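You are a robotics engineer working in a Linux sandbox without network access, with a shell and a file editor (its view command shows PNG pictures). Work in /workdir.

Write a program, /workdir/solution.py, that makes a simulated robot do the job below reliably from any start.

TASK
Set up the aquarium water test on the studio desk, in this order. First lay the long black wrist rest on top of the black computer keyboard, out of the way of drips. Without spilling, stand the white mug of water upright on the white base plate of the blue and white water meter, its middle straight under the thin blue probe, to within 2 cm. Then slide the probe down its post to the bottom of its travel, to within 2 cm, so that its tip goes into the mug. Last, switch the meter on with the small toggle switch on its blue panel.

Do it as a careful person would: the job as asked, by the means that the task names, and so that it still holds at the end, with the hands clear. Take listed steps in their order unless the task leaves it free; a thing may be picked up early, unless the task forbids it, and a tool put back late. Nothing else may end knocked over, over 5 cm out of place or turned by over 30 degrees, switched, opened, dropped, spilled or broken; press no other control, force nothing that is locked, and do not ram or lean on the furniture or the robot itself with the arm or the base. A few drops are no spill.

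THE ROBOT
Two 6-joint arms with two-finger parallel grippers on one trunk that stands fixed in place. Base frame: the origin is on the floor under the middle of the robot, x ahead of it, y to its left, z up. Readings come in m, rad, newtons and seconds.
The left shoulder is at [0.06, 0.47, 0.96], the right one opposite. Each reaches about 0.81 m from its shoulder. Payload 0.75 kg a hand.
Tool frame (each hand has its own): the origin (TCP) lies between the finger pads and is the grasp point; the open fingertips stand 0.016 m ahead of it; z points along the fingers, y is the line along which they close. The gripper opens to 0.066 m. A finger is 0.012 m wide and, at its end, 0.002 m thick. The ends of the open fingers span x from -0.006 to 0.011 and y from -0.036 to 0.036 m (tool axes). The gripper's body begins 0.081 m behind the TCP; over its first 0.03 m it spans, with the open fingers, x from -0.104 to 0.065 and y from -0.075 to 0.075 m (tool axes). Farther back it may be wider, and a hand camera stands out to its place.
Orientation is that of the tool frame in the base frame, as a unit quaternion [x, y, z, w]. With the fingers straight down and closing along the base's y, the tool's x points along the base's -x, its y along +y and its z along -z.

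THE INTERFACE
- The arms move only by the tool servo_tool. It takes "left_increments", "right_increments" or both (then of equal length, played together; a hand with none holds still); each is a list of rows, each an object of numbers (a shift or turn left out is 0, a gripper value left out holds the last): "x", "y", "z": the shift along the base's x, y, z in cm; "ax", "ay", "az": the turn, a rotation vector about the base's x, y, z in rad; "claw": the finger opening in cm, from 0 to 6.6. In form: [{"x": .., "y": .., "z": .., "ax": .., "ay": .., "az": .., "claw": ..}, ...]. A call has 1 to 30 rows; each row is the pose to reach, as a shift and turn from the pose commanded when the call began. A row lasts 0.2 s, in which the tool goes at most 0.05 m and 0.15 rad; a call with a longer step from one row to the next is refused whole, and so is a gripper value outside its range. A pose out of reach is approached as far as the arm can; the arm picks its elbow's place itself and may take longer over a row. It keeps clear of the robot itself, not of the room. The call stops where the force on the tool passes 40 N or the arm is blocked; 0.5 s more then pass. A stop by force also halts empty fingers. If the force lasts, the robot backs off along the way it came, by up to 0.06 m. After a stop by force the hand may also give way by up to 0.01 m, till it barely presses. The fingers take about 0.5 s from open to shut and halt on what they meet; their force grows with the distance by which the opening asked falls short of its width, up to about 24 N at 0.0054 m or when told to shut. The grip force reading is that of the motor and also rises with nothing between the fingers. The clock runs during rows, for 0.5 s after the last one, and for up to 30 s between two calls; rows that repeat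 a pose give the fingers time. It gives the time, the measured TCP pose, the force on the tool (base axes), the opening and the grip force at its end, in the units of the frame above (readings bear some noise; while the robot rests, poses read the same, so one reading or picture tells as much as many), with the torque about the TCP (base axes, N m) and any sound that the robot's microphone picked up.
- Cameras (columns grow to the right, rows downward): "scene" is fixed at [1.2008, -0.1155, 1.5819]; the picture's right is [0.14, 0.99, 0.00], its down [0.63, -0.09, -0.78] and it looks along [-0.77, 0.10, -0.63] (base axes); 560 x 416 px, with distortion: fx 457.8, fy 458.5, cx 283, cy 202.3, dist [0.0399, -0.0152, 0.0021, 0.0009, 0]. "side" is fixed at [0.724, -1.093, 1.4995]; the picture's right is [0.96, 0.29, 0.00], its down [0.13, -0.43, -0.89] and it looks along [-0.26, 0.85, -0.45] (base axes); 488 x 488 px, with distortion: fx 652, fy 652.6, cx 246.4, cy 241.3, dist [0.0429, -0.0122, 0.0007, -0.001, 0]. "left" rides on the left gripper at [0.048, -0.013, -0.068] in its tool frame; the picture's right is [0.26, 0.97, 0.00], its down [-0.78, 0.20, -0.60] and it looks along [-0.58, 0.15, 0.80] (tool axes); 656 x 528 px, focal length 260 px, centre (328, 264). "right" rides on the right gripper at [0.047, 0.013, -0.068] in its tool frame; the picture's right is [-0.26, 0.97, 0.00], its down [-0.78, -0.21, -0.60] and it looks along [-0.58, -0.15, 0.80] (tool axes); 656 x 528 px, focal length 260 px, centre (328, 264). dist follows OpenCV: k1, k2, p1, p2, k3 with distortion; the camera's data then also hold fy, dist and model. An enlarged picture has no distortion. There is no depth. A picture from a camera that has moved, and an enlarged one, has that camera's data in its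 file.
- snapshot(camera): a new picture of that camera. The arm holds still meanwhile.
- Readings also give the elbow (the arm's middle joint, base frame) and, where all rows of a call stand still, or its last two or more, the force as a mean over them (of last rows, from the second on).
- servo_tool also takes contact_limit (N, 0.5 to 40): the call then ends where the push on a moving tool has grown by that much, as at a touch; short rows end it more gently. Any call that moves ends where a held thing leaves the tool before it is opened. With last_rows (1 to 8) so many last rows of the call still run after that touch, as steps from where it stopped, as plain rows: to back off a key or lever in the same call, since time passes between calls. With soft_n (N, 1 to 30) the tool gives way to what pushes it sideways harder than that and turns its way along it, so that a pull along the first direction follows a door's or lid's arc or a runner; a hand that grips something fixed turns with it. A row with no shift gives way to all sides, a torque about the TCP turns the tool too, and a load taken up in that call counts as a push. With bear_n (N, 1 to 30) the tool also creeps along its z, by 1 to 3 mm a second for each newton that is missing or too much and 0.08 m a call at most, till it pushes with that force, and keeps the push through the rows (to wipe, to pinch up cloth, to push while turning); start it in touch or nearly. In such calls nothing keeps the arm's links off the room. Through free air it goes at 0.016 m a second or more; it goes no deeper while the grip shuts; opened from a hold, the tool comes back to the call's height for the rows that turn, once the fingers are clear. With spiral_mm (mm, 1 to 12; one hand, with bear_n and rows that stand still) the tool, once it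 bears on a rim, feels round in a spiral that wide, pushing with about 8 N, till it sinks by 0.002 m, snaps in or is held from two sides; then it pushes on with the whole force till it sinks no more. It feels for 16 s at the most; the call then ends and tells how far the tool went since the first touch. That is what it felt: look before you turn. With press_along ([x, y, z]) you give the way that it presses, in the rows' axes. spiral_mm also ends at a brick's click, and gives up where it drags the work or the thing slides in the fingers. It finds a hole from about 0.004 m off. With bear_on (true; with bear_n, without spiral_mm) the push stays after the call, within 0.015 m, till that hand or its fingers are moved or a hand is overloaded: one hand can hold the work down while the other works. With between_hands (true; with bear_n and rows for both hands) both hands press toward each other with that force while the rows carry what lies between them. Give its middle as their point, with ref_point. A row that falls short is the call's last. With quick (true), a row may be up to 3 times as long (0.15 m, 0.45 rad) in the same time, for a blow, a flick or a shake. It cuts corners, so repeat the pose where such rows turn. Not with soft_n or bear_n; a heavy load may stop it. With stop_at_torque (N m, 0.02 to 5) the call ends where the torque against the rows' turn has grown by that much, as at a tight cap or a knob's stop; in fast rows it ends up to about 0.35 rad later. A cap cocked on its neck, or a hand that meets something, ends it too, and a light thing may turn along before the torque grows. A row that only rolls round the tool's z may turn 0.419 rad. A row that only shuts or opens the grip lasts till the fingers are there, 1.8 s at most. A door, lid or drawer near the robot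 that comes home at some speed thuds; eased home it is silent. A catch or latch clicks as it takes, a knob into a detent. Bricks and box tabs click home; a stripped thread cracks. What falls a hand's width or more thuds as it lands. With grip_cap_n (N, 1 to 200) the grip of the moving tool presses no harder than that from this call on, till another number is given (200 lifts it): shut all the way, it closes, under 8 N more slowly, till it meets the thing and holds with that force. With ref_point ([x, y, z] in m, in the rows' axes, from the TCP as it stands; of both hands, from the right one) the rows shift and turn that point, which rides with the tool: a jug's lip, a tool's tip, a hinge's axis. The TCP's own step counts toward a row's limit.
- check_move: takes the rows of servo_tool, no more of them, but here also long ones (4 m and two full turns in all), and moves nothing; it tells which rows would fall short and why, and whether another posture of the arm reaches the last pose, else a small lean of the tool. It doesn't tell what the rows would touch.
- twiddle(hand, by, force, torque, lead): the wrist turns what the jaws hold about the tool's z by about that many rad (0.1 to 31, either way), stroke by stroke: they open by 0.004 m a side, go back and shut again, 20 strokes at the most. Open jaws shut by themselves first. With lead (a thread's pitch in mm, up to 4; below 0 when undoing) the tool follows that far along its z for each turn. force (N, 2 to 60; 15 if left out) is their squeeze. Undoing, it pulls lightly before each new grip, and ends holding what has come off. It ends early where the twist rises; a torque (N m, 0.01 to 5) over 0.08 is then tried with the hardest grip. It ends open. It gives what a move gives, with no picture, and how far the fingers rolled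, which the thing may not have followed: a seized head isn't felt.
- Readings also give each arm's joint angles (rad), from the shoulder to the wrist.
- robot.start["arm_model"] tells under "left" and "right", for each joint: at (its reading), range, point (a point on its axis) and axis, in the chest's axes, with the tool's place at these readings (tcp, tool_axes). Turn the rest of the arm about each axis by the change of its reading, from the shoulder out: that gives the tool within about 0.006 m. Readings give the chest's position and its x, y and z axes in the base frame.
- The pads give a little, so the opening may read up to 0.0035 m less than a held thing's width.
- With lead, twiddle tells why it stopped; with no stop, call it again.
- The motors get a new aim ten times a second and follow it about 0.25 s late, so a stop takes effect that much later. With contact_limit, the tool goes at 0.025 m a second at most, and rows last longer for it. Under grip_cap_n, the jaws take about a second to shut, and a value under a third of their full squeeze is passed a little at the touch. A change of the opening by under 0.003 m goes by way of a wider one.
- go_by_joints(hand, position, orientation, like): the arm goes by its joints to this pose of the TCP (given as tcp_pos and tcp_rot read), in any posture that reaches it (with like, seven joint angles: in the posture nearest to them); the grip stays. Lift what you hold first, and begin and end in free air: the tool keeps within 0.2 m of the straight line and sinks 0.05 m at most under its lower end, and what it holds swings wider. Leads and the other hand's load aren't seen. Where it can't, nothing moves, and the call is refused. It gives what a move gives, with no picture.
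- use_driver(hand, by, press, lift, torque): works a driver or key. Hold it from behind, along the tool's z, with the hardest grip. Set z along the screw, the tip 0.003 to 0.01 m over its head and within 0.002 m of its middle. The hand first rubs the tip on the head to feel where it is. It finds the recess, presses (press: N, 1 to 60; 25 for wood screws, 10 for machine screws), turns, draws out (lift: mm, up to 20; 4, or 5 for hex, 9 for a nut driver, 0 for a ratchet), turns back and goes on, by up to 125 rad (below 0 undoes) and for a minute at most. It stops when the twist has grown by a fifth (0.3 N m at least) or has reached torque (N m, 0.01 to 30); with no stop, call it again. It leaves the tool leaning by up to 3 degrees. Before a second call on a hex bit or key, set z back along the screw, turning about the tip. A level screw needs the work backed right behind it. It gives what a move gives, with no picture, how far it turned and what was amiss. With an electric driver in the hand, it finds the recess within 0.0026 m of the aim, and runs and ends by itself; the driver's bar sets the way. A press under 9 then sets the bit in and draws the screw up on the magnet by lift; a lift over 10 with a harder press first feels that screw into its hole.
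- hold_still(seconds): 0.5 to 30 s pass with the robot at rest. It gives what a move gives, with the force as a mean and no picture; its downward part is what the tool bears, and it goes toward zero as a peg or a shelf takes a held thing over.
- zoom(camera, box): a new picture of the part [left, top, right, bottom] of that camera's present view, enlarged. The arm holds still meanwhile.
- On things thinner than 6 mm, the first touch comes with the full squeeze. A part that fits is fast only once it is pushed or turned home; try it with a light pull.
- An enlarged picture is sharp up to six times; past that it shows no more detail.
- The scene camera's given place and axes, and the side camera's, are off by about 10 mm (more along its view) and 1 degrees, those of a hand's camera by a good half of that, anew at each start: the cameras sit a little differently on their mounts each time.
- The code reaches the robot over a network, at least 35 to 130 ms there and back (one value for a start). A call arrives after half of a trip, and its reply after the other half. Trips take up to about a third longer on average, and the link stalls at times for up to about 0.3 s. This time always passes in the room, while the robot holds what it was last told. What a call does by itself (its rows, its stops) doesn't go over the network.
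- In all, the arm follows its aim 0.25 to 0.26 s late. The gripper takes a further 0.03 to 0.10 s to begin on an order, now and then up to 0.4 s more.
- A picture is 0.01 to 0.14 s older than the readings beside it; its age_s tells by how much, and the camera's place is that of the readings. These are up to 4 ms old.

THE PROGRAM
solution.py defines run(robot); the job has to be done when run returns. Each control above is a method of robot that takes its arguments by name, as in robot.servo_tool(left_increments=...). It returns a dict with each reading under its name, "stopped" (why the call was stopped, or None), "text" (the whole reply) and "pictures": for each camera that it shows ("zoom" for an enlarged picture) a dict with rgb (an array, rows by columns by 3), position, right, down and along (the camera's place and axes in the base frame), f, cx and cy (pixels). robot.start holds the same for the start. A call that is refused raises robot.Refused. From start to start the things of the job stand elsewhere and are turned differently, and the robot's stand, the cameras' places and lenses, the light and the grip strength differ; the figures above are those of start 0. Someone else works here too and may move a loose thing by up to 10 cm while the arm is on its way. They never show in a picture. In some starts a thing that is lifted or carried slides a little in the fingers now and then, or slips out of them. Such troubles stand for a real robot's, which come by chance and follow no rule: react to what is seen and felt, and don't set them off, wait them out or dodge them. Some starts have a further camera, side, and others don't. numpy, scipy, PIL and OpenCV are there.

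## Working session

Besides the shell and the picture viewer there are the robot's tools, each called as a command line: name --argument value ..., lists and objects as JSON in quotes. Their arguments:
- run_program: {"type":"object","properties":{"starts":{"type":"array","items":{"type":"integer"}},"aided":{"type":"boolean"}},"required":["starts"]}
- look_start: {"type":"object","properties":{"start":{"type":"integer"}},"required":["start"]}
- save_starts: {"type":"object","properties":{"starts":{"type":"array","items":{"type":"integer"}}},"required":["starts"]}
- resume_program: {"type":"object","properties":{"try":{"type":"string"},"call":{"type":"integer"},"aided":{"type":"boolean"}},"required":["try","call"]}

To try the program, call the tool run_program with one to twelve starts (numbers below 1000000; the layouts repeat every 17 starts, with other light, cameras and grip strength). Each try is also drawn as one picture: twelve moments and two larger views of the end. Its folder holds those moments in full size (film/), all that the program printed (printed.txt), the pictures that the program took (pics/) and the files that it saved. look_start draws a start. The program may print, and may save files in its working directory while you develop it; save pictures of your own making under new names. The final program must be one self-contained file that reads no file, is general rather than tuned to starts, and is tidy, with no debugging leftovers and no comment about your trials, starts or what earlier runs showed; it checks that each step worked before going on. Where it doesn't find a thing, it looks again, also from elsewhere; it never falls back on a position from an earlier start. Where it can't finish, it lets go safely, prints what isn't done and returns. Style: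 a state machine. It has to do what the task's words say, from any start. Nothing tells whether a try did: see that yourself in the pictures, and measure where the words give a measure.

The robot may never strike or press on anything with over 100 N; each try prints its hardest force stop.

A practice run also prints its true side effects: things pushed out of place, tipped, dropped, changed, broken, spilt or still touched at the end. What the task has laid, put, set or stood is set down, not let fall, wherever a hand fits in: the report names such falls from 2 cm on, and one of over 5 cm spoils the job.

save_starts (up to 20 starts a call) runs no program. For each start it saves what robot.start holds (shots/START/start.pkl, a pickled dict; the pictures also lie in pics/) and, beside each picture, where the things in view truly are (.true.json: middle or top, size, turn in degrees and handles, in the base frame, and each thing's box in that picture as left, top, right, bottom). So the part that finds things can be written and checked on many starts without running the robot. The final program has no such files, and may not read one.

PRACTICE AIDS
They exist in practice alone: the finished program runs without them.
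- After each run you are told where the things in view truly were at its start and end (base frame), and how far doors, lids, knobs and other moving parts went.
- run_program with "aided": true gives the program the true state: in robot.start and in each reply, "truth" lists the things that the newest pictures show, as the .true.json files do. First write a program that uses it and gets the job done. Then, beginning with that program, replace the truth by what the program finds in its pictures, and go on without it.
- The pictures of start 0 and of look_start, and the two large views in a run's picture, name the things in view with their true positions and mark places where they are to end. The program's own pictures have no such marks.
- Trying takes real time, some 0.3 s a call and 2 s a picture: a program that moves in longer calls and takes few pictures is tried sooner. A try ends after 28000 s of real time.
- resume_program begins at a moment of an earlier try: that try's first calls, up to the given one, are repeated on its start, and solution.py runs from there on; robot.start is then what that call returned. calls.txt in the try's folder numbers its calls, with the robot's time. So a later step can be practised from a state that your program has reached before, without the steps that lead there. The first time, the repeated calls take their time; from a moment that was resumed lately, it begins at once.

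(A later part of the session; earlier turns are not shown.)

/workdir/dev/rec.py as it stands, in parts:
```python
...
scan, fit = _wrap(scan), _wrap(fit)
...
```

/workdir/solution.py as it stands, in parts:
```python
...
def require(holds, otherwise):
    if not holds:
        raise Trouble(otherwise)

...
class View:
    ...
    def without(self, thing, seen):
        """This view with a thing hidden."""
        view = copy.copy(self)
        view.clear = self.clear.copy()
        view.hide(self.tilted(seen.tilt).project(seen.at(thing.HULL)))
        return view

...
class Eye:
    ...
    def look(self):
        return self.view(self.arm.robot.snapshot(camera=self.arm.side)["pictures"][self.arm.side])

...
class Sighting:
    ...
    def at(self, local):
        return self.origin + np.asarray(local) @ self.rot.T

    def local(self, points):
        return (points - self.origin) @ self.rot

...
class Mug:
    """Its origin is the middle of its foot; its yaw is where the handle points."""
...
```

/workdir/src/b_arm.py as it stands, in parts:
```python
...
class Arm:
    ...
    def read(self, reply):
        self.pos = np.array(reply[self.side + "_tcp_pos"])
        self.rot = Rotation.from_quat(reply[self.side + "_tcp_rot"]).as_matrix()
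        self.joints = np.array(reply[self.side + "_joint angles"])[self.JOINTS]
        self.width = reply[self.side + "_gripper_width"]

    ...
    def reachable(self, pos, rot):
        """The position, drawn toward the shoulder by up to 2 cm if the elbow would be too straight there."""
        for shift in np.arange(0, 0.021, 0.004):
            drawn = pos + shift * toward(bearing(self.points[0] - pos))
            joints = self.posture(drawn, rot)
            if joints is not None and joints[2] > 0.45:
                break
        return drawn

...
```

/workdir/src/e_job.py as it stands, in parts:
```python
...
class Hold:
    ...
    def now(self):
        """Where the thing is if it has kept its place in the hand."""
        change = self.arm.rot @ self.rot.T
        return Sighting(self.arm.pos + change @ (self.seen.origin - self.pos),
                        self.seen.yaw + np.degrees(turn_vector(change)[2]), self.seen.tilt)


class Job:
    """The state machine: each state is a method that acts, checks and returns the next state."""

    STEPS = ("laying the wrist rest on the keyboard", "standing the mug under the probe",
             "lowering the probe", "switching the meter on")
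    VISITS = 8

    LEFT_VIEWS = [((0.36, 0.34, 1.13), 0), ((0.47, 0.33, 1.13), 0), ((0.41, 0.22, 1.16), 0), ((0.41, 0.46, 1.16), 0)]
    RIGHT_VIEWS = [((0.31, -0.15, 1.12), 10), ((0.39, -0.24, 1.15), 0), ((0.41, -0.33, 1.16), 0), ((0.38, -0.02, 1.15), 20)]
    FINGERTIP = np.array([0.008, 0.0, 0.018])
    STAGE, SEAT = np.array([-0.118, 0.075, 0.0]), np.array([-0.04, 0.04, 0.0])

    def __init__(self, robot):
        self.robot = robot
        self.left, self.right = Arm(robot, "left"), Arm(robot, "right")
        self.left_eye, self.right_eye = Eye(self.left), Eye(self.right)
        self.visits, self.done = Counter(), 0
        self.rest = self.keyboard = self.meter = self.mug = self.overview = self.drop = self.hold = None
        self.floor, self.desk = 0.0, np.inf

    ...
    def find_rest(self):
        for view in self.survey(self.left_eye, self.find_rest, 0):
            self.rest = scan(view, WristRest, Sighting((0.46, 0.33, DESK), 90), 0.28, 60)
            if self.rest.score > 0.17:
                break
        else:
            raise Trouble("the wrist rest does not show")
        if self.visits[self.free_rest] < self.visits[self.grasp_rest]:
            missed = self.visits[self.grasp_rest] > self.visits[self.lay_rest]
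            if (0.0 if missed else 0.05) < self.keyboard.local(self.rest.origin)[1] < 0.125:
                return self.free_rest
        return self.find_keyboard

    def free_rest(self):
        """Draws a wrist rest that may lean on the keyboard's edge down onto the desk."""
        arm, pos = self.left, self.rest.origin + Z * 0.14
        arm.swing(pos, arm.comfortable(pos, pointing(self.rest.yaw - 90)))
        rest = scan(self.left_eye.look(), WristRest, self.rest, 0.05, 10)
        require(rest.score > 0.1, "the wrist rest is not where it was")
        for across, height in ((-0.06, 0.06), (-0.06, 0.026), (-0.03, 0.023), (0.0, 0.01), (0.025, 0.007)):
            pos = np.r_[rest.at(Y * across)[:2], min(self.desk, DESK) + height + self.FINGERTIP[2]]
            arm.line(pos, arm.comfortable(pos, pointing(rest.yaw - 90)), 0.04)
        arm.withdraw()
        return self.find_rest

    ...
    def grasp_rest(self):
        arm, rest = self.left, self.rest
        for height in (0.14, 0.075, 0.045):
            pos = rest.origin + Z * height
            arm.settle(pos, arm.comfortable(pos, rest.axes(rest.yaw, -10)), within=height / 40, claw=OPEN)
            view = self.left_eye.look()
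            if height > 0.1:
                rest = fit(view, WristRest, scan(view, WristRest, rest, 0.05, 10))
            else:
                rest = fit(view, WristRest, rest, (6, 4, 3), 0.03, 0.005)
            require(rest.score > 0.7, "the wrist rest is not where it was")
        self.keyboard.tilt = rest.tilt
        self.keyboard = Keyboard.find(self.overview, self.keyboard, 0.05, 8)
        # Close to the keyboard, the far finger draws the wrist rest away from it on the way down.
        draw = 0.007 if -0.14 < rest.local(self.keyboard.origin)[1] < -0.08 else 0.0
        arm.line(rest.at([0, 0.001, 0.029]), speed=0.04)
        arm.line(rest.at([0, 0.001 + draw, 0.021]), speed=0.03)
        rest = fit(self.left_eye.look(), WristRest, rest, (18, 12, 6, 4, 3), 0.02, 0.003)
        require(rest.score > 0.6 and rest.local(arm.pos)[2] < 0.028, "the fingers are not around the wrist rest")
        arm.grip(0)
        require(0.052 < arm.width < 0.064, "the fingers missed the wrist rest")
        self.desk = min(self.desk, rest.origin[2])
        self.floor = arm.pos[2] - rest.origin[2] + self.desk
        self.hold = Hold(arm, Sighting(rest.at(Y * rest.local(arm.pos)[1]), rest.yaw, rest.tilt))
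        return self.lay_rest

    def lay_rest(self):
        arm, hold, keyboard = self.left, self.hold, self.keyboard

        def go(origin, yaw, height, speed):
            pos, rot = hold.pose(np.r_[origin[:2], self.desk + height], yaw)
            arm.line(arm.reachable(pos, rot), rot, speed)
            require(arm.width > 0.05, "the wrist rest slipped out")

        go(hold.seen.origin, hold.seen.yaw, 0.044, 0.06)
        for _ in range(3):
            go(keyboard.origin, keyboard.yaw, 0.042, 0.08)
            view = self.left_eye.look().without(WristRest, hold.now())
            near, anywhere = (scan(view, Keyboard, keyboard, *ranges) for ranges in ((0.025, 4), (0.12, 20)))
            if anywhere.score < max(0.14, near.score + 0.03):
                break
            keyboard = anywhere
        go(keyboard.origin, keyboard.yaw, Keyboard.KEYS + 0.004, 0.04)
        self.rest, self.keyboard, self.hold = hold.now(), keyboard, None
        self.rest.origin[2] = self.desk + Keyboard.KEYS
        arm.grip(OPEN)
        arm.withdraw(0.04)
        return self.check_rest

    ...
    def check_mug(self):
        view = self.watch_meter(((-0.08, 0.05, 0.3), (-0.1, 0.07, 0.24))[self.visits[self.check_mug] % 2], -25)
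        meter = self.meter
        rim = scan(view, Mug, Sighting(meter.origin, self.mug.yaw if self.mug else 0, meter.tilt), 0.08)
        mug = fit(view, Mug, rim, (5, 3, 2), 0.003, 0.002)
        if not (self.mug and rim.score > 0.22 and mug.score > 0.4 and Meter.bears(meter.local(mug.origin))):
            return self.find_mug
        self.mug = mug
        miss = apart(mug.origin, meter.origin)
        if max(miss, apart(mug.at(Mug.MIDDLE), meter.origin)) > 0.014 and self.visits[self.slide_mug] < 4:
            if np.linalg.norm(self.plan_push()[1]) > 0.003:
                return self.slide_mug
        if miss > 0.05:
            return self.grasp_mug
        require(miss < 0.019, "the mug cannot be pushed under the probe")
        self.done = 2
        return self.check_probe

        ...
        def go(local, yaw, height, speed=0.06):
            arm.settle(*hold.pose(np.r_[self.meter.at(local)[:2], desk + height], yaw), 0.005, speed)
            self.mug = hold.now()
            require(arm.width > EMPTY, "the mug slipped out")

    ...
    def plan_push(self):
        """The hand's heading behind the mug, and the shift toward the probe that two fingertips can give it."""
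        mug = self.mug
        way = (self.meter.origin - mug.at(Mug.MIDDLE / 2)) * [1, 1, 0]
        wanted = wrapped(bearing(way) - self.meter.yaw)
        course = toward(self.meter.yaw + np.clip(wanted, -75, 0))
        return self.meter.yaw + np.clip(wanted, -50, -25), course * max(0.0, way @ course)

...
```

```bash
cd /workdir; cat src/d_things.py; cat dev/rec.py dev/exp_rest.py dev/exp_mug.py; cat dev/ts.py; ls runs | tail -30
```

```text
# ---------------------------------------------------------------- things

DESK = 0.79


class WristRest:
    """Its origin is the middle of its underside, with x along it."""

    FACE, EXTENT, STEP = 0.013, 0.23, 0.003
    HULL = np.array(list(itertools.product((-0.21, 0.21), (-0.03, 0.03), (0.0, 0.016))))

    @staticmethod
    def score(plan, grey, blue):
        along, rough = plan.edges(grey, 0.04)
        long, short = plan.spread(along, 0, 0.003), plan.spread(-along, 0.003, 0)
        sides = [plan.mean(long, xs, (y, y), 0.2) for y in (-0.029, 0.029) for xs in ((-0.19, 0), (0, 0.19))]
        ends = [plan.spread(plan.mean(short, (x, x), (-0.021, 0.021), 0.2), 0.012, 0) for x in (-0.209, 0.209)]
        outline = np.prod(np.maximum(sides + ends, 0.02), 0) ** (1 / 6)
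        return outline - plan.mean(rough, (-0.19, 0.19), (-0.018, 0.018), 0.3)

    @staticmethod
    def outline(eye):
        return [stroke((-0.2, -0.0298, 0.011), (0.2, -0.0298, 0.011), 50, LIGHT),
                stroke((0.2, 0.0248, 0.016), (-0.2, 0.0248, 0.016), 50, SHADING),
                stroke((0.206, -0.024, 0.015), (0.206, 0.024, 0.015), 10, ANY),
                stroke((-0.206, 0.024, 0.015), (-0.206, -0.024, 0.015), 10, ANY)]


class Keyboard:
    """Its origin is the middle of its underside, with x along it."""

    KEYS = 0.017
    FACE, EXTENT, STEP = 0.015, 0.25, 0.003

    @staticmethod
    def score(plan, grey, blue):
        along, rough = plan.edges(grey, 0.06)
        long, short = plan.spread(along, 0, 0.003), plan.spread(-along, 0.003, 0)
        keys = [plan.mean(image, xs, (-0.036, 0.036), 0.2) for image in (long, short) for xs in ((-0.2, 0), (0, 0.2))]
        sides = [plan.spread(plan.mean(long, (-0.2, 0.2), (y, y), 0.2), 0, 0.003) for y in (-0.073, 0.073)]
        ends = [plan.spread(plan.mean(short, (x, x), (-0.066, 0.066), 0.2), 0.006, 0) for x in (-0.216, 0.216)]
        beyond = sum(plan.mean(rough, xs, (-0.05, 0.05), 0.2) for xs in ((-0.25, -0.235), (0.235, 0.25)))
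        return np.prod(np.maximum(keys + sides + ends, 0.02), 0) ** (1 / 8) - 0.3 * beyond

    @classmethod
    def find(cls, view, guess, radius, yaw_range):
        """Like scan, with the yaw taken from the edges of the keys."""
        seen = scan(view, cls, guess, radius, yaw_range)
        plan = Plan(view, view.tilted(seen.tilt), seen.origin + Z * cls.FACE, seen.yaw, 0.21, 0.0015)
        field = edge_field(blurred(sample(view.grey, plan.pixels), 1.0), 0.06) @ [1, 1j]
        keys = (np.abs(seen.local(plan.points)[..., 1]) < 0.06) & (cv2.erode(plan.clear, np.ones((5, 5))) > 0)
        seen.yaw -= np.degrees(np.angle(np.sum(field[keys] ** 2))) / 4
        return scan(view, cls, seen, 0.03)


class Mug:
    """Its origin is the middle of its foot; its yaw is where the handle points."""

    RADIUS, WALL, HEIGHT = 0.039, 0.003, 0.095
    MIDDLE = 0.019 * X
    FACE, EXTENT, STEP = HEIGHT, 0.05, 0.0015
    HULL = np.array([point + Z * height for height in (0.0, HEIGHT)
                     for point in [0.039 * toward(yaw) for yaw in range(0, 360, 30)] + [0.077 * X]])

    @classmethod
    def score(cls, plan, grey, blue):
        slope = np.gradient(sample(grey, plan.pixels))
        slope = slope * plan.clear / (np.hypot(*slope) + 0.06)
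        reach = int(cls.EXTENT / plan.step)
        outward = plan.step * (np.indices([2 * reach + 1] * 2) - reach)
        distance = np.hypot(*outward) + 1e-9

        def rise(radius):
            ring = np.exp(-((distance - radius) / 0.0012) ** 2)
            ring /= ring.sum()
            total = sum(cv2.filter2D(part, -1, ring * way / distance) for part, way in zip(slope, outward))
            return total / (cv2.filter2D(plan.clear, -1, ring) + 0.2)

        return np.sqrt(np.maximum(rise(cls.RADIUS - 0.0045), 0) * np.maximum(-rise(cls.RADIUS + 0.0005), 0))

    @classmethod
    def outline(cls, eye):
        angles = np.radians(np.arange(0, 360, 6))
        outward = np.c_[np.cos(angles), np.sin(angles), 0 * angles]
        rims = [(radius * outward + Z * (cls.HEIGHT - 0.0005), np.cross(Z, outward), np.full(len(angles), kind))
                for radius, kind in ((cls.RADIUS, LIGHT), (cls.RADIUS - cls.WALL, DARK))]
        return rims if eye[2] > 0.25 else rims[:1]

    @classmethod
    def follow(cls, view, guess, height_spread=0.02, lean_spread=1e-4):
        """The best of a wide, a middling and a narrow search for the rim in a close view."""
        fits = [fit(view, cls, guess, (28, 18, 10, 6, 4, 3)[first:], 0.005, height_spread, lean_spread)
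                for first in (0, 2, 3)]
        return max(fits, key=lambda seen: seen.count)

    @staticmethod
    def handle(view, mug):
        """Where the handle points in a view from straight above, by its two sides and its end."""
        yaws = np.arange(-180.0, 180.0, 2.0)
        turns = turn(Z * np.radians(-yaws)[:, None])

        def grey(start, end):
            points = mug.origin + np.linspace((*start, 0.075), (*end, 0.075), 8) @ turns
            return sample(view.grey, view.tilted(mug.tilt).project(points))

        sides = [grey((0.047, inner), (0.067, inner)) - grey((0.047, outer), (0.067, outer))
                 for inner, outer in ((0.0055, 0.0098), (-0.0055, -0.0098))]
        steps = np.array([*sides, grey((0.0675, -0.005), (0.0675, 0.005)) - grey((0.0735, -0.005), (0.0735, 0.005))])
        edges = (steps / (np.abs(steps) + 0.15)).mean(2)
        darker = np.median(grey((0.036, 0), (0.038, 0))) - grey((0.047, 0), (0.067, 0)).mean(1)
        score = np.maximum(edges, -edges / 2).prod(0) ** (1 / 3) - np.maximum(darker - 0.5, 0) / 2
        return yaws[score.argmax()]

    @classmethod
    def grip(cls, mug, heading):
        """Where a hand with this heading pinches the mug's wall."""
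        return mug.at((cls.RADIUS - cls.WALL / 2) * toward(heading + 90 - mug.yaw) + Z * (cls.HEIGHT - 0.012))

    @classmethod
    def leaning(cls, mug, meter):
        """A mug with the same rim, its foot resting on the edge of the meter's plate."""
        local = meter.local(mug.at(Z * cls.HEIGHT))
        lean = 0.28 * toward(meter.yaw + bearing(local - np.clip(local, -0.065, 0.065)) + 90)
        return Sighting(meter.at(local) - turn(lean) @ Z * cls.HEIGHT, mug.yaw, mug.tilt, lean)


class Meter:
    """Its origin is on the base plate under the probe, with x toward the post."""

    PLATE = 0.012
    PANEL_X, PANEL_Y, PANEL_Z = (-0.055, 0.085), (-0.165, -0.065), 0.04
    FACE, EXTENT, STEP = PANEL_Z, 0.2, 0.003
    KNOB, CARRIAGE, TRAVEL = np.array([-0.008, 0.0, 0.263]), 0.231, 0.103
    PIVOT, LEVER, THROW = np.array([-0.015, -0.09, PANEL_Z]), 0.026, np.radians(25)

    @classmethod
    def score(cls, plan, grey, blue):
        grey, blue = sample(grey, plan.pixels), sample(blue, plan.pixels)
        blue = np.clip(blue - np.median(blue[plan.clear > 0]), 0, 0.4) if plan.clear.any() else 0 * blue
        grey -= np.median(grey[plan.clear > 0]) if plan.clear.any() else 0
        panel = np.minimum(*[plan.mean(blue, xs, (-0.162, -0.068)) for xs in ((-0.052, 0.024), (0.056, 0.082))])
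        around = sum(plan.mean(blue, xs, ys) for xs, ys in (
            ((-0.07, -0.058), cls.PANEL_Y), ((0.088, 0.1), cls.PANEL_Y),
            (cls.PANEL_X, (-0.18, -0.168)), (cls.PANEL_X, (-0.062, -0.05))))
        plate = plan.mean(np.clip(grey, 0, 0.8), (-0.05, 0.06), (-0.04, 0.04))
        return panel - 0.4 * around + 0.1 * plate

    @classmethod
    def outline(cls, eye):
        front, left = (-0.012 if facing else -0.0025 for facing in (eye[0] < -0.065, eye[1] > 0.065))
        return [*frame((-0.0537, 0.0833), (-0.1641, -0.0665), 0.039, 16, BLUE),
                *frame((0.0305, 0.0494), (-0.1587, -0.0721), 0.039, 10, DARK),
                stroke((-0.0653, 0.06, front), (-0.0653, -0.06, front), 20, LIGHT),
                stroke((0.09, 0.0653, left), (-0.06, 0.0653, left), 20, LIGHT),
                stroke((0.0946, -0.04, -0.002), (0.0946, 0.06, -0.002), 12, LIGHT),
                *rod(eye, 0 * X, 0.0042, (0.12, 0.19), 10, BLUE),
                *rod(eye, 0.083 * X, 0.0068, (0.01, 0.12), 8, ANY)]

    @staticmethod
    def bears(local):
        """Whether a mug with its middle here stands on the plate."""
        return -0.058 < local[0] < 0.06 and -0.04 < local[1] < 0.058

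    @staticmethod
    def handle_clash(yaw):
        """By how many degrees a mug's handle misses the directions free of the housing and the fingers."""
        return max(0.0, min(abs(wrapped(yaw + 153)) - 10, abs(wrapped(yaw - 5)) - 35))

    @classmethod
    def drop(cls, view, meter):
        """How far down the probe is, by where its blue rod meets the carriage in a view from the side."""
        lens = view.tilted(meter.tilt)
        eye = meter.local(lens.place)
        heights = np.arange(0.06, 0.27, 0.001)
        beside = toward(bearing(eye) + 90) * np.arange(-0.006, 0.0061, 0.001)[:, None, None]
        blue = sample(view.blue, lens.project(meter.at(beside + Z * heights[:, None])))
        blue = np.clip(blue.max(0) - np.median(view.blue), 0, 0.6)
        ends = np.convolve(blue, np.r_[-np.ones(20), 0, np.ones(20)] / 20, "valid")
        top = heights[20 + ends.argmax()]
        require(ends.max() > 0.1, "the probe does not show")
        return cls.CARRIAGE - top - 0.009 * (eye[2] - top) / abs(eye[1])

    @classmethod
    def is_on(cls, view, meter):
        """Whether the end of the switch's lever hides the blue panel on the far side, not on the near one."""
        patch = np.array(list(itertools.product((-0.002, 0, 0.002), (-0.002, 0, 0.002), [cls.LEVER])))
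        ends = np.array([cls.PIVOT + patch @ turn(Y * angle).T for angle in (-cls.THROW, cls.THROW)])
        off, on = sample(view.blue, view.tilted(meter.tilt).project(meter.at(ends))).mean(1)
        require(abs(off - on) > 0.1, "the switch does not show")
        return on < off


_run = run
_LOG = []
class _Rec:
    def __init__(s, robot):
        s._r = robot; s.start = robot.start; s.Refused = robot.Refused; s.log = [('start', {}, robot.start)]; s.truth = {}; s._note(robot.start)
    def _note(s, rep):
        for t in rep.get('truth', []): s.truth[t['name']] = t
    def __getattr__(s, name):
        def call(**k):
            rep = getattr(s._r, name)(**k); s.log.append((name, k, rep)); s._note(rep); _LOG.append(('call', len(s.log) - 1))
            extra = [l for l in rep['text'].split('\n') if not l.startswith(('left_', 'right_', 'chest', 't:', 'left joints', 'right joints', 'taken', 'zoom', 'truth')) and 'times; it has' not in l]
            if extra or rep.get('stopped'): print('   [%d] %s %s' % (len(s.log) - 1, rep.get('stopped'), ' | '.join(extra)[:200]))
            return rep
        return call
def _wrap(f):
    def g(view, thing, guess, *a):
        r = f(view, thing, guess, *a); _LOG.append((f.__name__, thing.__name__, copy.deepcopy(vars(guess)), a, copy.deepcopy(vars(r)))); return r
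    return g
scan, fit = _wrap(scan), _wrap(fit)
def _state(n):
    f = getattr(Job, n)
    def g(self):
        _LOG.append(('state', n)); return f(self)
    g.__name__ = n; setattr(Job, n, g)
for _n in [n for n in dir(Job) if n.split('_')[0] in ('find', 'free', 'grasp', 'lay', 'check', 'carry', 'slide', 'lower', 'flip', 'recover', 'finish')]: _state(_n)
def run(robot):
    import pickle
    np.set_printoptions(precision=4, suppress=True, linewidth=200)
    r = _Rec(robot)
    try: _run(r)
    finally: pickle.dump(r.log, open('log.pkl', 'wb')); pickle.dump(_LOG, open('trace.pkl', 'wb'))


_Job = Job
class Job(_Job):
    """dev: lets the wrist rest fall somewhere on its way, stops after the wrist rest"""
    def find_rest(self):
        if not hasattr(self, 'drops'):
            self.rng = np.random.default_rng(int(abs(self.right.pos[0]) * 1e6) + int(abs(self.right.pos[1]) * 1e4))
            arm = self.left; line = arm.line; self.drops = 0
            def hooked(pos, rot=None, *a, **k):
                if self.hold and self.drops < 1 and apart(pos, arm.pos) > .05:
                    self.drops += 1; gap = self.rng.uniform(0.04, 0.1); f = max(0.05, 1 - gap / abs(self.keyboard.local(arm.pos)[1])); print('drop at', round(gap, 3), round(f, 2))
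                    line(arm.pos + f * (pos - arm.pos), turn(f * turn_vector(rot @ arm.rot.T)) @ arm.rot, 0.08)
                    arm.send([{"x": 0.0}] * 3, OPEN); arm.grip(0); print('width', arm.width); raise Trouble('dropped')
                return line(pos, rot, *a, **k)
            arm.line = hooked
        return _Job.find_rest(self)
    def find_meter(self): return None


LOST = 0.6
_Job = Job
class Job(_Job):
    """dev: skips the wrist rest, lets the mug fall on the way to the plate, stops after the mug"""
    def find_rest(self):
        self.done = 1; self.rng = np.random.default_rng(int(abs(self.right.pos[0]) * 1e6) + int(abs(self.right.pos[1]) * 1e4))
        arm = self.right; settle = arm.settle; self.drops = 0
        def hooked(pos, rot, *a, **k):
            if self.hold and self.drops < 1 and apart(self.hold.now().origin, self.meter.at(self.STAGE)) < .015 and apart(pos, arm.pos) > .05:
                self.drops += 1; f = self.rng.uniform(0.25, 0.75); print('drop at', round(f, 2))
                arm.line(arm.pos + f * (pos - arm.pos), rot, 0.06); self.mug = self.hold.now()
                arm.send([{"x": 0.0}] * 2, 0.014)
                if self.rng.uniform() < LOST: print('lost'); arm.grip(0.02); arm.line(arm.pos + Z * .035, speed=.05); arm.grip(0)
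                arm.grip(0); print('width', arm.width); raise Trouble('dropped')
            return settle(pos, rot, *a, **k)
        arm.settle = hooked
        return self.find_meter
    def check_probe(self): return None
"""short trace: state sequence, lowest scores, printed troubles"""
import sys,pickle,numpy as np
AB={'find_rest':'fr','find_keyboard':'fk','grasp_rest':'gr','free_rest':'FREE','lay_rest':'lr','check_rest':'cr','find_meter':'fM','check_mug':'cm','find_mug':'fm','grasp_mug':'gm','carry_mug':'ym','slide_mug':'sm','check_probe':'cp','lower_probe':'lp','check_switch':'cs','flip_switch':'fs','recover':'REC','finish':'end'}
for run in sys.argv[1:]:
    L=pickle.load(open(run+'/log.pkl','rb'));E=pickle.load(open(run+'/trace.pkl','rb'))
    print(run[5:],'t=%.0f'%[r['t'] for n,k,r in L if 't' in r][-1],' '.join(AB.get(e[1],e[1]) for e in E if e[0]=='state'))
014_start37
014_start40
015_start100
015_start101
015_start102
015_start103
015_start104
015_start105
015_start106
015_start107
015_start108
015_start109
015_start110
015_start111
016_start112
016_start113
016_start114
016_start115
016_start116
016_start117
017_start112
017_start113
017_start114
017_start117
018_start118
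018_start18
018_start24
018_start31
018_start37
018_start40
```

```bash
cd /workdir; python - <<'E'
import re
p='src/e_job.py'; s=open(p).read()
def rep(a,b):
    global s
    assert s.count(a)==1,(a,s.count(a)); s=s.replace(a,b)
rep("mug.at(Mug.MIDDLE / 2)","mug.at(0.35 * Mug.MIDDLE)")
rep("> 0.014 and self.visits[self.slide_mug]","> 0.015 and self.visits[self.slide_mug]")
rep("miss < 0.019,","miss < 0.02,")
rep("scan(view, WristRest, rest, 0.05, 10))\n            else","scan(view, WristRest, rest, 0.11, 10))\n            else")
rep('''        for _ in range(3):
            go(keyboard.origin, keyboard.yaw, 0.042, 0.08)
            view = self.left_eye.look().without(WristRest, hold.now())
            near, anywhere = (scan(view, Keyboard, keyboard, *ranges) for ranges in ((0.025, 4), (0.12, 20)))
            if anywhere.score < max(0.14, near.score + 0.03):
                break
            keyboard = anywhere
''','''        go(keyboard.origin, keyboard.yaw, 0.042, 0.08)
''')
rep("self.rest, self.keyboard, self.hold = hold.now(), keyboard, None","self.rest, self.hold = hold.now(), None")
rep("< self.keyboard.local(self.rest.origin)[1] < 0.125","< abs(self.keyboard.local(self.rest.origin)[1]) < 0.125")
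rep('''        require(rest.score > 0.1, "the wrist rest is not where it was")
''','''        require(rest.score > 0.1, "the wrist rest is not where it was")
        away = Y if self.keyboard.local(rest.origin)[1] > -0.035 else -Y
''')
rep("rest.at(Y * across)[:2], min(self.desk","rest.at(away * across)[:2], min(self.desk")
rep('''    RIGHT_VIEWS = [((0.31, -0.15, 1.12), 10), ((0.39, -0.24, 1.15), 0), ((0.41, -0.33, 1.16), 0), ((0.38, -0.02, 1.15), 20)]
''','''    RIGHT_VIEWS = [((0.31, -0.15, 1.12), 10), ((0.39, -0.24, 1.15), 0),
                   ((0.41, -0.33, 1.16), 0), ((0.38, -0.02, 1.15), 20)]
''')
rep('''    LEFT_VIEWS = [((0.36, 0.34, 1.13), 0), ((0.47, 0.33, 1.13), 0), ((0.41, 0.22, 1.16), 0), ((0.41, 0.46, 1.16), 0)]
''','''    LEFT_VIEWS = [((0.36, 0.34, 1.13), 0), ((0.47, 0.33, 1.13), 0),
                  ((0.41, 0.22, 1.16), 0), ((0.41, 0.46, 1.16), 0)]
''')
rep("self.floor, self.desk = 0.0, np.inf","self.floor, self.desk, self.change = 0.0, np.inf, 0.0")
open(p,'w').write(s)
p='src/b_arm.py'; s=open(p).read()
rep("by up to 2 cm if","by up to 3 cm if")
rep("np.arange(0, 0.021, 0.004)","np.arange(0, 0.033, 0.004)")
open(p,'w').write(s)
E
cat src/*.py dev/exp_rest.py dev/rec.py > solution.py; python -c "import solution"; python -m pyflakes solution.py 2>&1 | head; awk 'length>120' src/*.py
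```

```text
python3.13: No module named pyflakes
```

run_program --starts '[112,113,114,117,119]' --aided true

```text
start 112: the program ran to its end; ended at 110 s after 66 calls; force stops 0; side effects: pckeys space was pressed out of turn; picture: runs/019_start112/film.png
truly, at the start (base frame, m): wrist rest middle [0.435, 0.402, 0.798], turned 89.0 degrees; computer keyboard middle [0.575, 0.322, 0.801], turned -89.0 degrees; mug middle [0.389, -0.065, 0.837], turned -90.0 degrees; water meter sample stand top [0.52, -0.246, 0.802], turned -90.0 degrees; water meter probe middle [0.548, -0.246, 1.03], slid to 0.0011 (shut 0.0, open 0.103); water meter power switch middle [0.499, -0.336, 0.854], turned to -0.0 degrees (shut 0.0, open 50.0); water meter read button middle [0.505, -0.383, 0.845], slid to -0.0 (shut 0.0, open 0.002); computer keyboard space bar key middle [0.519, 0.396, 0.806], slid to -0.0 (shut 0.0, open 0.002); stage piano a sharp one key middle [0.327, 0.462, 0.736], turned to -0.0 degrees (shut 0.0, open 3.0); stage piano g sharp one key middle [0.327, 0.488, 0.736], turned to -0.0 degrees (shut 0.0, open 3.0); stage piano f sharp one key middle [0.327, 0.515, 0.736], turned to -0.0 degrees (shut 0.0, open 3.0); computer keyboard z key middle [0.539, 0.504, 0.806], slid to -0.0 (shut 0.0, open 0.002); stage piano c sharp two key middle [0.327, 0.42, 0.736], turned to -0.0 degrees (shut 0.0, open 3.0); stage piano c sharp six key middle [0.327, -0.241, 0.736], turned to -0.0 degrees (shut 0.0, open 3.0); stage piano a sharp five key middle [0.327, -0.199, 0.736], turned to -0.0 degrees (shut 0.0, open 3.0); stage piano a one key middle [0.29, 0.476, 0.728], turned to -0.0 degrees (shut 0.0, open 3.0)
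truly, at the end (base frame, m): wrist rest middle [0.574, 0.322, 0.815], turned 92.0 degrees; computer keyboard middle [0.573, 0.322, 0.801], turned -88.0 degrees; mug middle [0.389, -0.065, 0.837], turned -90.0 degrees; water meter sample stand top [0.52, -0.246, 0.802], turned -90.0 degrees; water meter probe middle [0.548, -0.246, 1.03], slid to 0.0011 (shut 0.0, open 0.103); water meter power switch middle [0.499, -0.336, 0.854], turned to -0.0 degrees (shut 0.0, open 50.0); computer keyboard space bar key middle [0.516, 0.396, 0.806], slid to -0.0 (shut 0.0, open 0.002); computer keyboard z key middle [0.535, 0.504, 0.806], slid to -0.0 (shut 0.0, open 0.002); computer keyboard s key middle [0.557, 0.488, 0.806], slid to -0.0 (shut 0.0, open 0.002); stage piano a sharp one key middle [0.327, 0.462, 0.736], turned to -0.0 degrees (shut 0.0, open 3.0); stage piano g sharp one key middle [0.327, 0.488, 0.736], turned to -0.0 degrees (shut 0.0, open 3.0); stage piano f sharp one key middle [0.327, 0.515, 0.736], turned to -0.0 degrees (shut 0.0, open 3.0); stage piano c sharp two key middle [0.327, 0.42, 0.736], turned to -0.0 degrees (shut 0.0, open 3.0); stage piano d sharp two key middle [0.327, 0.392, 0.736], turned to -0.0 degrees (shut 0.0, open 3.0); stage piano d sharp one key middle [0.327, 0.557, 0.736], turned to -0.0 degrees (shut 0.0, open 3.0); stage piano a one key middle [0.29, 0.476, 0.728], turned to -0.0 degrees (shut 0.0, open 3.0)
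truly, parts that move: water meter probe slides from 0 (shut) to 103 (open) mm: 1.1 at the start, 1.1 to 1.1 on the way, 1.1 at the end; water meter power switch turns from 0 (shut) to 50 (open) degrees: -0 at the start, -0 to -0 on the way, -0 at the end; water meter read button slides from 0 (shut) to 2 (open) mm: -0 at the start, -0 to -0 on the way, -0 at the end; computer keyboard space bar key slides from 0 (shut) to 2 (open) mm: -0 at the start, -0 to 2 on the way, -0 at the end; stage piano a sharp one key turns from 0 (shut) to 3 (open) degrees: -0 at the start, -0 to -0 on the way, -0 at the end; stage piano g sharp one key turns from 0 (shut) to 3 (open) degrees: -0 at the start, -0 to -0 on the way, -0 at the end; stage piano f sharp one key turns from 0 (shut) to 3 (open) degrees: -0 at the start, -0 to -0 on the way, -0 at the end; computer keyboard z key slides from 0 (shut) to 2 (open) mm: -0 at the start, -0 to -0 on the way, -0 at the end
drop at 0.062 0.57
   [23] None heard: click, click, click
width 0.0002
lay_rest: dropped
   [35] None heard: click

start 113: the program ran to its end; ended at 107 s after 62 calls; force stops 0; side effects: none; picture: runs/019_start113/film.png
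truly, at the start (base frame, m): wrist rest middle [0.465, 0.33, 0.798], turned -89.0 degrees; computer keyboard middle [0.575, 0.322, 0.801], turned -89.0 degrees; mug middle [0.381, -0.164, 0.837], turned -90.0 degrees; water meter sample stand top [0.52, -0.246, 0.802], turned -90.0 degrees; water meter probe middle [0.548, -0.246, 1.03], slid to 0.0011 (shut 0.0, open 0.103); water meter power switch middle [0.5, -0.336, 0.854], turned to -0.0 degrees (shut 0.0, open 50.0); water meter read button middle [0.505, -0.383, 0.845], slid to -0.0 (shut 0.0, open 0.002); computer keyboard space bar key middle [0.519, 0.396, 0.806], slid to -0.0 (shut 0.0, open 0.002); stage piano a sharp one key middle [0.327, 0.462, 0.736], turned to -0.0 degrees (shut 0.0, open 3.0); stage piano g sharp one key middle [0.327, 0.488, 0.736], turned to -0.0 degrees (shut 0.0, open 3.0); computer keyboard z key middle [0.539, 0.504, 0.806], slid to -0.0 (shut 0.0, open 0.002); stage piano f sharp one key middle [0.327, 0.515, 0.736], turned to -0.0 degrees (shut 0.0, open 3.0); stage piano c sharp two key middle [0.327, 0.42, 0.736], turned to -0.0 degrees (shut 0.0, open 3.0); stage piano a sharp five key middle [0.327, -0.199, 0.736], turned to -0.0 degrees (shut 0.0, open 3.0); stage piano c sharp six key middle [0.327, -0.241, 0.736], turned to -0.0 degrees (shut 0.0, open 3.0); stage piano a one key middle [0.289, 0.476, 0.728], turned to -0.0 degrees (shut 0.0, open 3.0)
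truly, at the end (base frame, m): wrist rest middle [0.576, 0.32, 0.815], turned -89.0 degrees; computer keyboard middle [0.575, 0.322, 0.801], turned -89.0 degrees; mug middle [0.381, -0.164, 0.837], turned -90.0 degrees; water meter sample stand top [0.52, -0.246, 0.802], turned -90.0 degrees; water meter probe middle [0.548, -0.246, 1.03], slid to 0.0011 (shut 0.0, open 0.103); water meter power switch middle [0.5, -0.336, 0.854], turned to -0.0 degrees (shut 0.0, open 50.0); computer keyboard space bar key middle [0.519, 0.396, 0.806], slid to -0.0 (shut 0.0, open 0.002); computer keyboard z key middle [0.539, 0.504, 0.806], slid to -0.0 (shut 0.0, open 0.002); stage piano a sharp one key middle [0.327, 0.462, 0.736], turned to -0.0 degrees (shut 0.0, open 3.0); stage piano g sharp one key middle [0.327, 0.488, 0.736], turned to -0.0 degrees (shut 0.0, open 3.0); computer keyboard s key middle [0.561, 0.488, 0.806], slid to -0.0 (shut 0.0, open 0.002); stage piano f sharp one key middle [0.327, 0.515, 0.736], turned to -0.0 degrees (shut 0.0, open 3.0); stage piano c sharp two key middle [0.327, 0.42, 0.736], turned to -0.0 degrees (shut 0.0, open 3.0); stage piano d sharp two key middle [0.327, 0.392, 0.736], turned to -0.0 degrees (shut 0.0, open 3.0); stage piano d sharp one key middle [0.327, 0.557, 0.736], turned to -0.0 degrees (shut 0.0, open 3.0); stage piano a one key middle [0.289, 0.476, 0.728], turned to -0.0 degrees (shut 0.0, open 3.0)
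truly, parts that move: water meter probe slides from 0 (shut) to 103 (open) mm: 1.1 at the start, 1.1 to 1.1 on the way, 1.1 at the end; water meter power switch turns from 0 (shut) to 50 (open) degrees: -0 at the start, -0 to -0 on the way, -0 at the end; water meter read button slides from 0 (shut) to 2 (open) mm: -0 at the start, -0 to -0 on the way, -0 at the end; computer keyboard space bar key slides from 0 (shut) to 2 (open) mm: -0 at the start, -0 to 0.8 on the way, -0 at the end; stage piano a sharp one key turns from 0 (shut) to 3 (open) degrees: -0 at the start, -0 to -0 on the way, -0 at the end; stage piano g sharp one key turns from 0 (shut) to 3 (open) degrees: -0 at the start, -0 to -0 on the way, -0 at the end; computer keyboard z key slides from 0 (shut) to 2 (open) mm: -0 at the start, -0 to -0 on the way, -0 at the end; stage piano f sharp one key turns from 0 (shut) to 3 (open) degrees: -0 at the start, -0 to -0 on the way, -0 at the end
drop at 0.073 0.41
   [20] None heard: click, click
width 0.0
lay_rest: dropped

start 114: the program ran to its end; ended at 108 s after 67 calls; force stops 0; side effects: none; picture: runs/019_start114/film.png
truly, at the start (base frame, m): wrist rest middle [0.454, 0.387, 0.798], turned -81.0 degrees; computer keyboard middle [0.625, 0.322, 0.801], turned -89.0 degrees; mug middle [0.447, -0.243, 0.837], turned -90.0 degrees; water meter sample stand top [0.57, -0.246, 0.802], turned -90.0 degrees; water meter probe middle [0.598, -0.246, 1.03], slid to 0.0011 (shut 0.0, open 0.103); water meter power switch middle [0.55, -0.336, 0.854], turned to -0.0 degrees (shut 0.0, open 50.0); stage piano a sharp one key middle [0.377, 0.462, 0.736], turned to -0.0 degrees (shut 0.0, open 3.0); stage piano g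 sharp one key middle [0.377, 0.488, 0.736], turned to -0.0 degrees (shut 0.0, open 3.0); stage piano a one key middle [0.339, 0.476, 0.728], turned to -0.0 degrees (shut 0.0, open 3.0); stage piano f sharp one key middle [0.377, 0.515, 0.736], turned to -0.0 degrees (shut 0.0, open 3.0); stage piano b one key middle [0.34, 0.451, 0.728], turned to -0.0 degrees (shut 0.0, open 3.0); stage piano c sharp two key middle [0.377, 0.42, 0.736], turned to -0.0 degrees (shut 0.0, open 3.0); stage piano g one key middle [0.339, 0.501, 0.728], turned to -0.0 degrees (shut 0.0, open 3.0); stage piano c two key middle [0.341, 0.432, 0.728], turned to -0.0 degrees (shut 0.0, open 3.0); stage piano g sharp five key middle [0.377, -0.172, 0.736], turned to -0.0 degrees (shut 0.0, open 3.0); stage piano a sharp five key middle [0.377, -0.199, 0.736], turned to -0.0 degrees (shut 0.0, open 3.0)
truly, at the end (base frame, m): wrist rest middle [0.627, 0.316, 0.814], turned -88.0 degrees; computer keyboard middle [0.626, 0.322, 0.801], turned -89.0 degrees; mug middle [0.447, -0.243, 0.837], turned -90.0 degrees; water meter sample stand top [0.57, -0.246, 0.802], turned -90.0 degrees; water meter probe middle [0.598, -0.246, 1.03], slid to 0.0011 (shut 0.0, open 0.103); water meter power switch middle [0.55, -0.336, 0.854], turned to -0.0 degrees (shut 0.0, open 50.0); stage piano a sharp one key middle [0.377, 0.462, 0.736], turned to -0.0 degrees (shut 0.0, open 3.0); stage piano g sharp one key middle [0.377, 0.488, 0.736], turned to -0.0 degrees (shut 0.0, open 3.0); stage piano f sharp one key middle [0.377, 0.515, 0.736], turned to -0.0 degrees (shut 0.0, open 3.0); stage piano c sharp two key middle [0.377, 0.42, 0.736], turned to -0.0 degrees (shut 0.0, open 3.0); stage piano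 a one key middle [0.339, 0.476, 0.728], turned to -0.0 degrees (shut 0.0, open 3.0); stage piano b one key middle [0.34, 0.451, 0.728], turned to -0.0 degrees (shut 0.0, open 3.0); stage piano g one key middle [0.339, 0.501, 0.728], turned to -0.0 degrees (shut 0.0, open 3.0); stage piano c two key middle [0.341, 0.432, 0.728], turned to -0.0 degrees (shut 0.0, open 3.0); stage piano d sharp two key middle [0.377, 0.392, 0.736], turned to -0.0 degrees (shut 0.0, open 3.0); computer keyboard space bar key middle [0.569, 0.396, 0.806], slid to -0.0 (shut 0.0, open 0.002)
truly, parts that move: water meter probe slides from 0 (shut) to 103 (open) mm: 1.1 at the start, 1.1 to 1.1 on the way, 1.1 at the end; water meter power switch turns from 0 (shut) to 50 (open) degrees: -0 at the start, -0 to -0 on the way, -0 at the end; stage piano a sharp one key turns from 0 (shut) to 3 (open) degrees: -0 at the start, -0 to -0 on the way, -0 at the end; stage piano g sharp one key turns from 0 (shut) to 3 (open) degrees: -0 at the start, -0 to -0 on the way, -0 at the end; stage piano a one key turns from 0 (shut) to 3 (open) degrees: -0 at the start, -0 to -0 on the way, -0 at the end; stage piano f sharp one key turns from 0 (shut) to 3 (open) degrees: -0 at the start, -0 to -0 on the way, -0 at the end; stage piano b one key turns from 0 (shut) to 3 (open) degrees: -0 at the start, -0 to -0 on the way, -0 at the end; stage piano c sharp two key turns from 0 (shut) to 3 (open) degrees: -0 at the start, -0 to -0 on the way, -0 at the end
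drop at 0.091 0.49
   [24] None heard: click, click
width 0.0001
lay_rest: dropped
   [63] None heard: click

start 117: the program ran to its end; ended at 103 s after 62 calls; force stops 0; side effects: none; picture: runs/019_start117/film.png
truly, at the start (base frame, m): wrist rest middle [0.463, 0.34, 0.798], turned 84.0 degrees; computer keyboard middle [0.625, 0.272, 0.801], turned -89.0 degrees; mug middle [0.446, -0.136, 0.837], turned -90.0 degrees; water meter sample stand top [0.57, -0.296, 0.802], turned -90.0 degrees; water meter probe middle [0.598, -0.296, 1.03], slid to 0.0011 (shut 0.0, open 0.103); water meter power switch middle [0.549, -0.386, 0.854], turned to -0.0 degrees (shut 0.0, open 50.0); stage piano f sharp one key middle [0.377, 0.465, 0.736], turned to -0.0 degrees (shut 0.0, open 3.0); stage piano g sharp one key middle [0.377, 0.438, 0.736], turned to -0.0 degrees (shut 0.0, open 3.0); stage piano d sharp one key middle [0.377, 0.507, 0.736], turned to -0.0 degrees (shut 0.0, open 3.0); stage piano f one key middle [0.34, 0.476, 0.728], turned to -0.0 degrees (shut 0.0, open 3.0); stage piano g one key middle [0.34, 0.451, 0.728], turned to -0.0 degrees (shut 0.0, open 3.0); stage piano e one key middle [0.341, 0.495, 0.728], turned to -0.0 degrees (shut 0.0, open 3.0); stage piano a sharp one key middle [0.377, 0.412, 0.736], turned to -0.0 degrees (shut 0.0, open 3.0); stage piano c sharp one key middle [0.377, 0.535, 0.736], turned to -0.0 degrees (shut 0.0, open 3.0); stage piano a one key middle [0.34, 0.426, 0.728], turned to -0.0 degrees (shut 0.0, open 3.0); stage piano d one key middle [0.342, 0.521, 0.728], turned to -0.0 degrees (shut 0.0, open 3.0)
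truly, at the end (base frame, m): wrist rest middle [0.623, 0.274, 0.815], turned 88.0 degrees; computer keyboard middle [0.628, 0.272, 0.801], turned -90.0 degrees; mug middle [0.446, -0.136, 0.837], turned -90.0 degrees; water meter sample stand top [0.57, -0.296, 0.802], turned -90.0 degrees; water meter probe middle [0.598, -0.296, 1.03], slid to 0.0011 (shut 0.0, open 0.103); water meter power switch middle [0.549, -0.386, 0.854], turned to -0.0 degrees (shut 0.0, open 50.0); stage piano f sharp one key middle [0.377, 0.465, 0.736], turned to -0.0 degrees (shut 0.0, open 3.0); stage piano d sharp one key middle [0.377, 0.507, 0.736], turned to -0.0 degrees (shut 0.0, open 3.0); stage piano g sharp one key middle [0.377, 0.438, 0.736], turned to -0.0 degrees (shut 0.0, open 3.0); stage piano c sharp one key middle [0.377, 0.535, 0.736], turned to -0.0 degrees (shut 0.0, open 3.0); stage piano a sharp one key middle [0.377, 0.412, 0.736], turned to -0.0 degrees (shut 0.0, open 3.0); stage piano f one key middle [0.34, 0.476, 0.728], turned to -0.0 degrees (shut 0.0, open 3.0); stage piano e one key middle [0.341, 0.495, 0.728], turned to -0.0 degrees (shut 0.0, open 3.0); stage piano g one key middle [0.34, 0.451, 0.728], turned to -0.0 degrees (shut 0.0, open 3.0); stage piano d one key middle [0.342, 0.521, 0.728], turned to -0.0 degrees (shut 0.0, open 3.0); stage piano a one key middle [0.34, 0.426, 0.728], turned to -0.0 degrees (shut 0.0, open 3.0)
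truly, parts that move: water meter probe slides from 0 (shut) to 103 (open) mm: 1.1 at the start, 1.1 to 1.1 on the way, 1.1 at the end; water meter power switch turns from 0 (shut) to 50 (open) degrees: -0 at the start, -0 to -0 on the way, -0 at the end; stage piano f sharp one key turns from 0 (shut) to 3 (open) degrees: -0 at the start, -0 to -0 on the way, -0 at the end; stage piano g sharp one key turns from 0 (shut) to 3 (open) degrees: -0 at the start, -0 to -0 on the way, -0 at the end; stage piano d sharp one key turns from 0 (shut) to 3 (open) degrees: -0 at the start, -0 to -0 on the way, -0 at the end; stage piano f one key turns from 0 (shut) to 3 (open) degrees: -0 at the start, -0 to -0 on the way, -0 at the end; stage piano g one key turns from 0 (shut) to 3 (open) degrees: -0 at the start, -0 to -0 on the way, -0 at the end; stage piano e one key turns from 0 (shut) to 3 (open) degrees: -0 at the start, -0 to -0 on the way, -0 at the end
drop at 0.094 0.41
   [20] None heard: click
width 0.0001
lay_rest: dropped

start 119: the program ran to its end; ended at 149 s after 89 calls; force stops 0; side effects: none; picture: runs/019_start119/film.png
truly, at the start (base frame, m): wrist rest middle [0.469, 0.352, 0.798], turned -93.0 degrees; computer keyboard middle [0.625, 0.272, 0.801], turned -89.0 degrees; mug middle [0.469, -0.145, 0.837], turned -90.0 degrees; water meter sample stand top [0.57, -0.296, 0.802], turned -90.0 degrees; water meter probe middle [0.598, -0.296, 1.03], slid to 0.0011 (shut 0.0, open 0.103); water meter power switch middle [0.549, -0.386, 0.854], turned to -0.0 degrees (shut 0.0, open 50.0); stage piano f sharp one key middle [0.377, 0.465, 0.736], turned to -0.0 degrees (shut 0.0, open 3.0); stage piano g sharp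 one key middle [0.377, 0.438, 0.736], turned to -0.0 degrees (shut 0.0, open 3.0); stage piano d sharp one key middle [0.377, 0.507, 0.736], turned to -0.0 degrees (shut 0.0, open 3.0); stage piano f one key middle [0.34, 0.476, 0.728], turned to -0.0 degrees (shut 0.0, open 3.0); stage piano g one key middle [0.34, 0.451, 0.728], turned to -0.0 degrees (shut 0.0, open 3.0); stage piano e one key middle [0.341, 0.495, 0.728], turned to -0.0 degrees (shut 0.0, open 3.0); stage piano a sharp one key middle [0.377, 0.412, 0.736], turned to -0.0 degrees (shut 0.0, open 3.0); stage piano a one key middle [0.34, 0.426, 0.728], turned to -0.0 degrees (shut 0.0, open 3.0); stage piano f sharp five key middle [0.377, -0.196, 0.736], turned to -0.0 degrees (shut 0.0, open 3.0); stage piano g sharp five key middle [0.377, -0.223, 0.736], turned to -0.0 degrees (shut 0.0, open 3.0)
truly, at the end (base frame, m): wrist rest middle [0.624, 0.274, 0.815], turned -88.0 degrees; computer keyboard middle [0.625, 0.272, 0.801], turned -89.0 degrees; mug middle [0.469, -0.145, 0.837], turned -90.0 degrees; water meter sample stand top [0.57, -0.296, 0.802], turned -90.0 degrees; water meter probe middle [0.598, -0.296, 1.03], slid to 0.0011 (shut 0.0, open 0.103); water meter power switch middle [0.549, -0.386, 0.854], turned to -0.0 degrees (shut 0.0, open 50.0); stage piano f sharp one key middle [0.377, 0.465, 0.736], turned to -0.0 degrees (shut 0.0, open 3.0); stage piano g sharp one key middle [0.377, 0.438, 0.736], turned to -0.0 degrees (shut 0.0, open 3.0); stage piano d sharp one key middle [0.377, 0.507, 0.736], turned to -0.0 degrees (shut 0.0, open 3.0); stage piano a sharp one key middle [0.377, 0.412, 0.736], turned to -0.0 degrees (shut 0.0, open 3.0); stage piano f one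 key middle [0.34, 0.476, 0.728], turned to -0.0 degrees (shut 0.0, open 3.0); stage piano g one key middle [0.34, 0.451, 0.728], turned to -0.0 degrees (shut 0.0, open 3.0); stage piano c sharp one key middle [0.377, 0.535, 0.736], turned to -0.0 degrees (shut 0.0, open 3.0); stage piano e one key middle [0.341, 0.495, 0.728], turned to -0.0 degrees (shut 0.0, open 3.0); stage piano a one key middle [0.34, 0.426, 0.728], turned to -0.0 degrees (shut 0.0, open 3.0); stage piano d one key middle [0.342, 0.521, 0.728], turned to -0.0 degrees (shut 0.0, open 3.0)
truly, parts that move: water meter probe slides from 0 (shut) to 103 (open) mm: 1.1 at the start, 1.1 to 1.1 on the way, 1.1 at the end; water meter power switch turns from 0 (shut) to 50 (open) degrees: -0 at the start, -0 to -0 on the way, -0 at the end; stage piano f sharp one key turns from 0 (shut) to 3 (open) degrees: -0 at the start, -0 to -0 on the way, -0 at the end; stage piano g sharp one key turns from 0 (shut) to 3 (open) degrees: -0 at the start, -0 to -0 on the way, -0 at the end; stage piano d sharp one key turns from 0 (shut) to 3 (open) degrees: -0 at the start, -0 to -0 on the way, -0 at the end; stage piano f one key turns from 0 (shut) to 3 (open) degrees: -0 at the start, -0 to -0 on the way, -0 at the end; stage piano g one key turns from 0 (shut) to 3 (open) degrees: -0 at the start, -0 to -0 on the way, -0 at the end; stage piano e one key turns from 0 (shut) to 3 (open) degrees: -0 at the start, -0 to -0 on the way, -0 at the end
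   [21] stopped in row 6 (left hand): the held thing left the tool; the commanded pose is now the measured one stopped in row 6 (left hand): the held thing left the tool; the commanded pose is now the measured one
lay_rest: the left hand was stopped (stopped in row 6 (left hand): the held thing left the tool; the commanded pose is now the measured one)
drop at 0.069 0.56
   [48] None heard: click, click, click
width 0.0001
lay_rest: dropped
```

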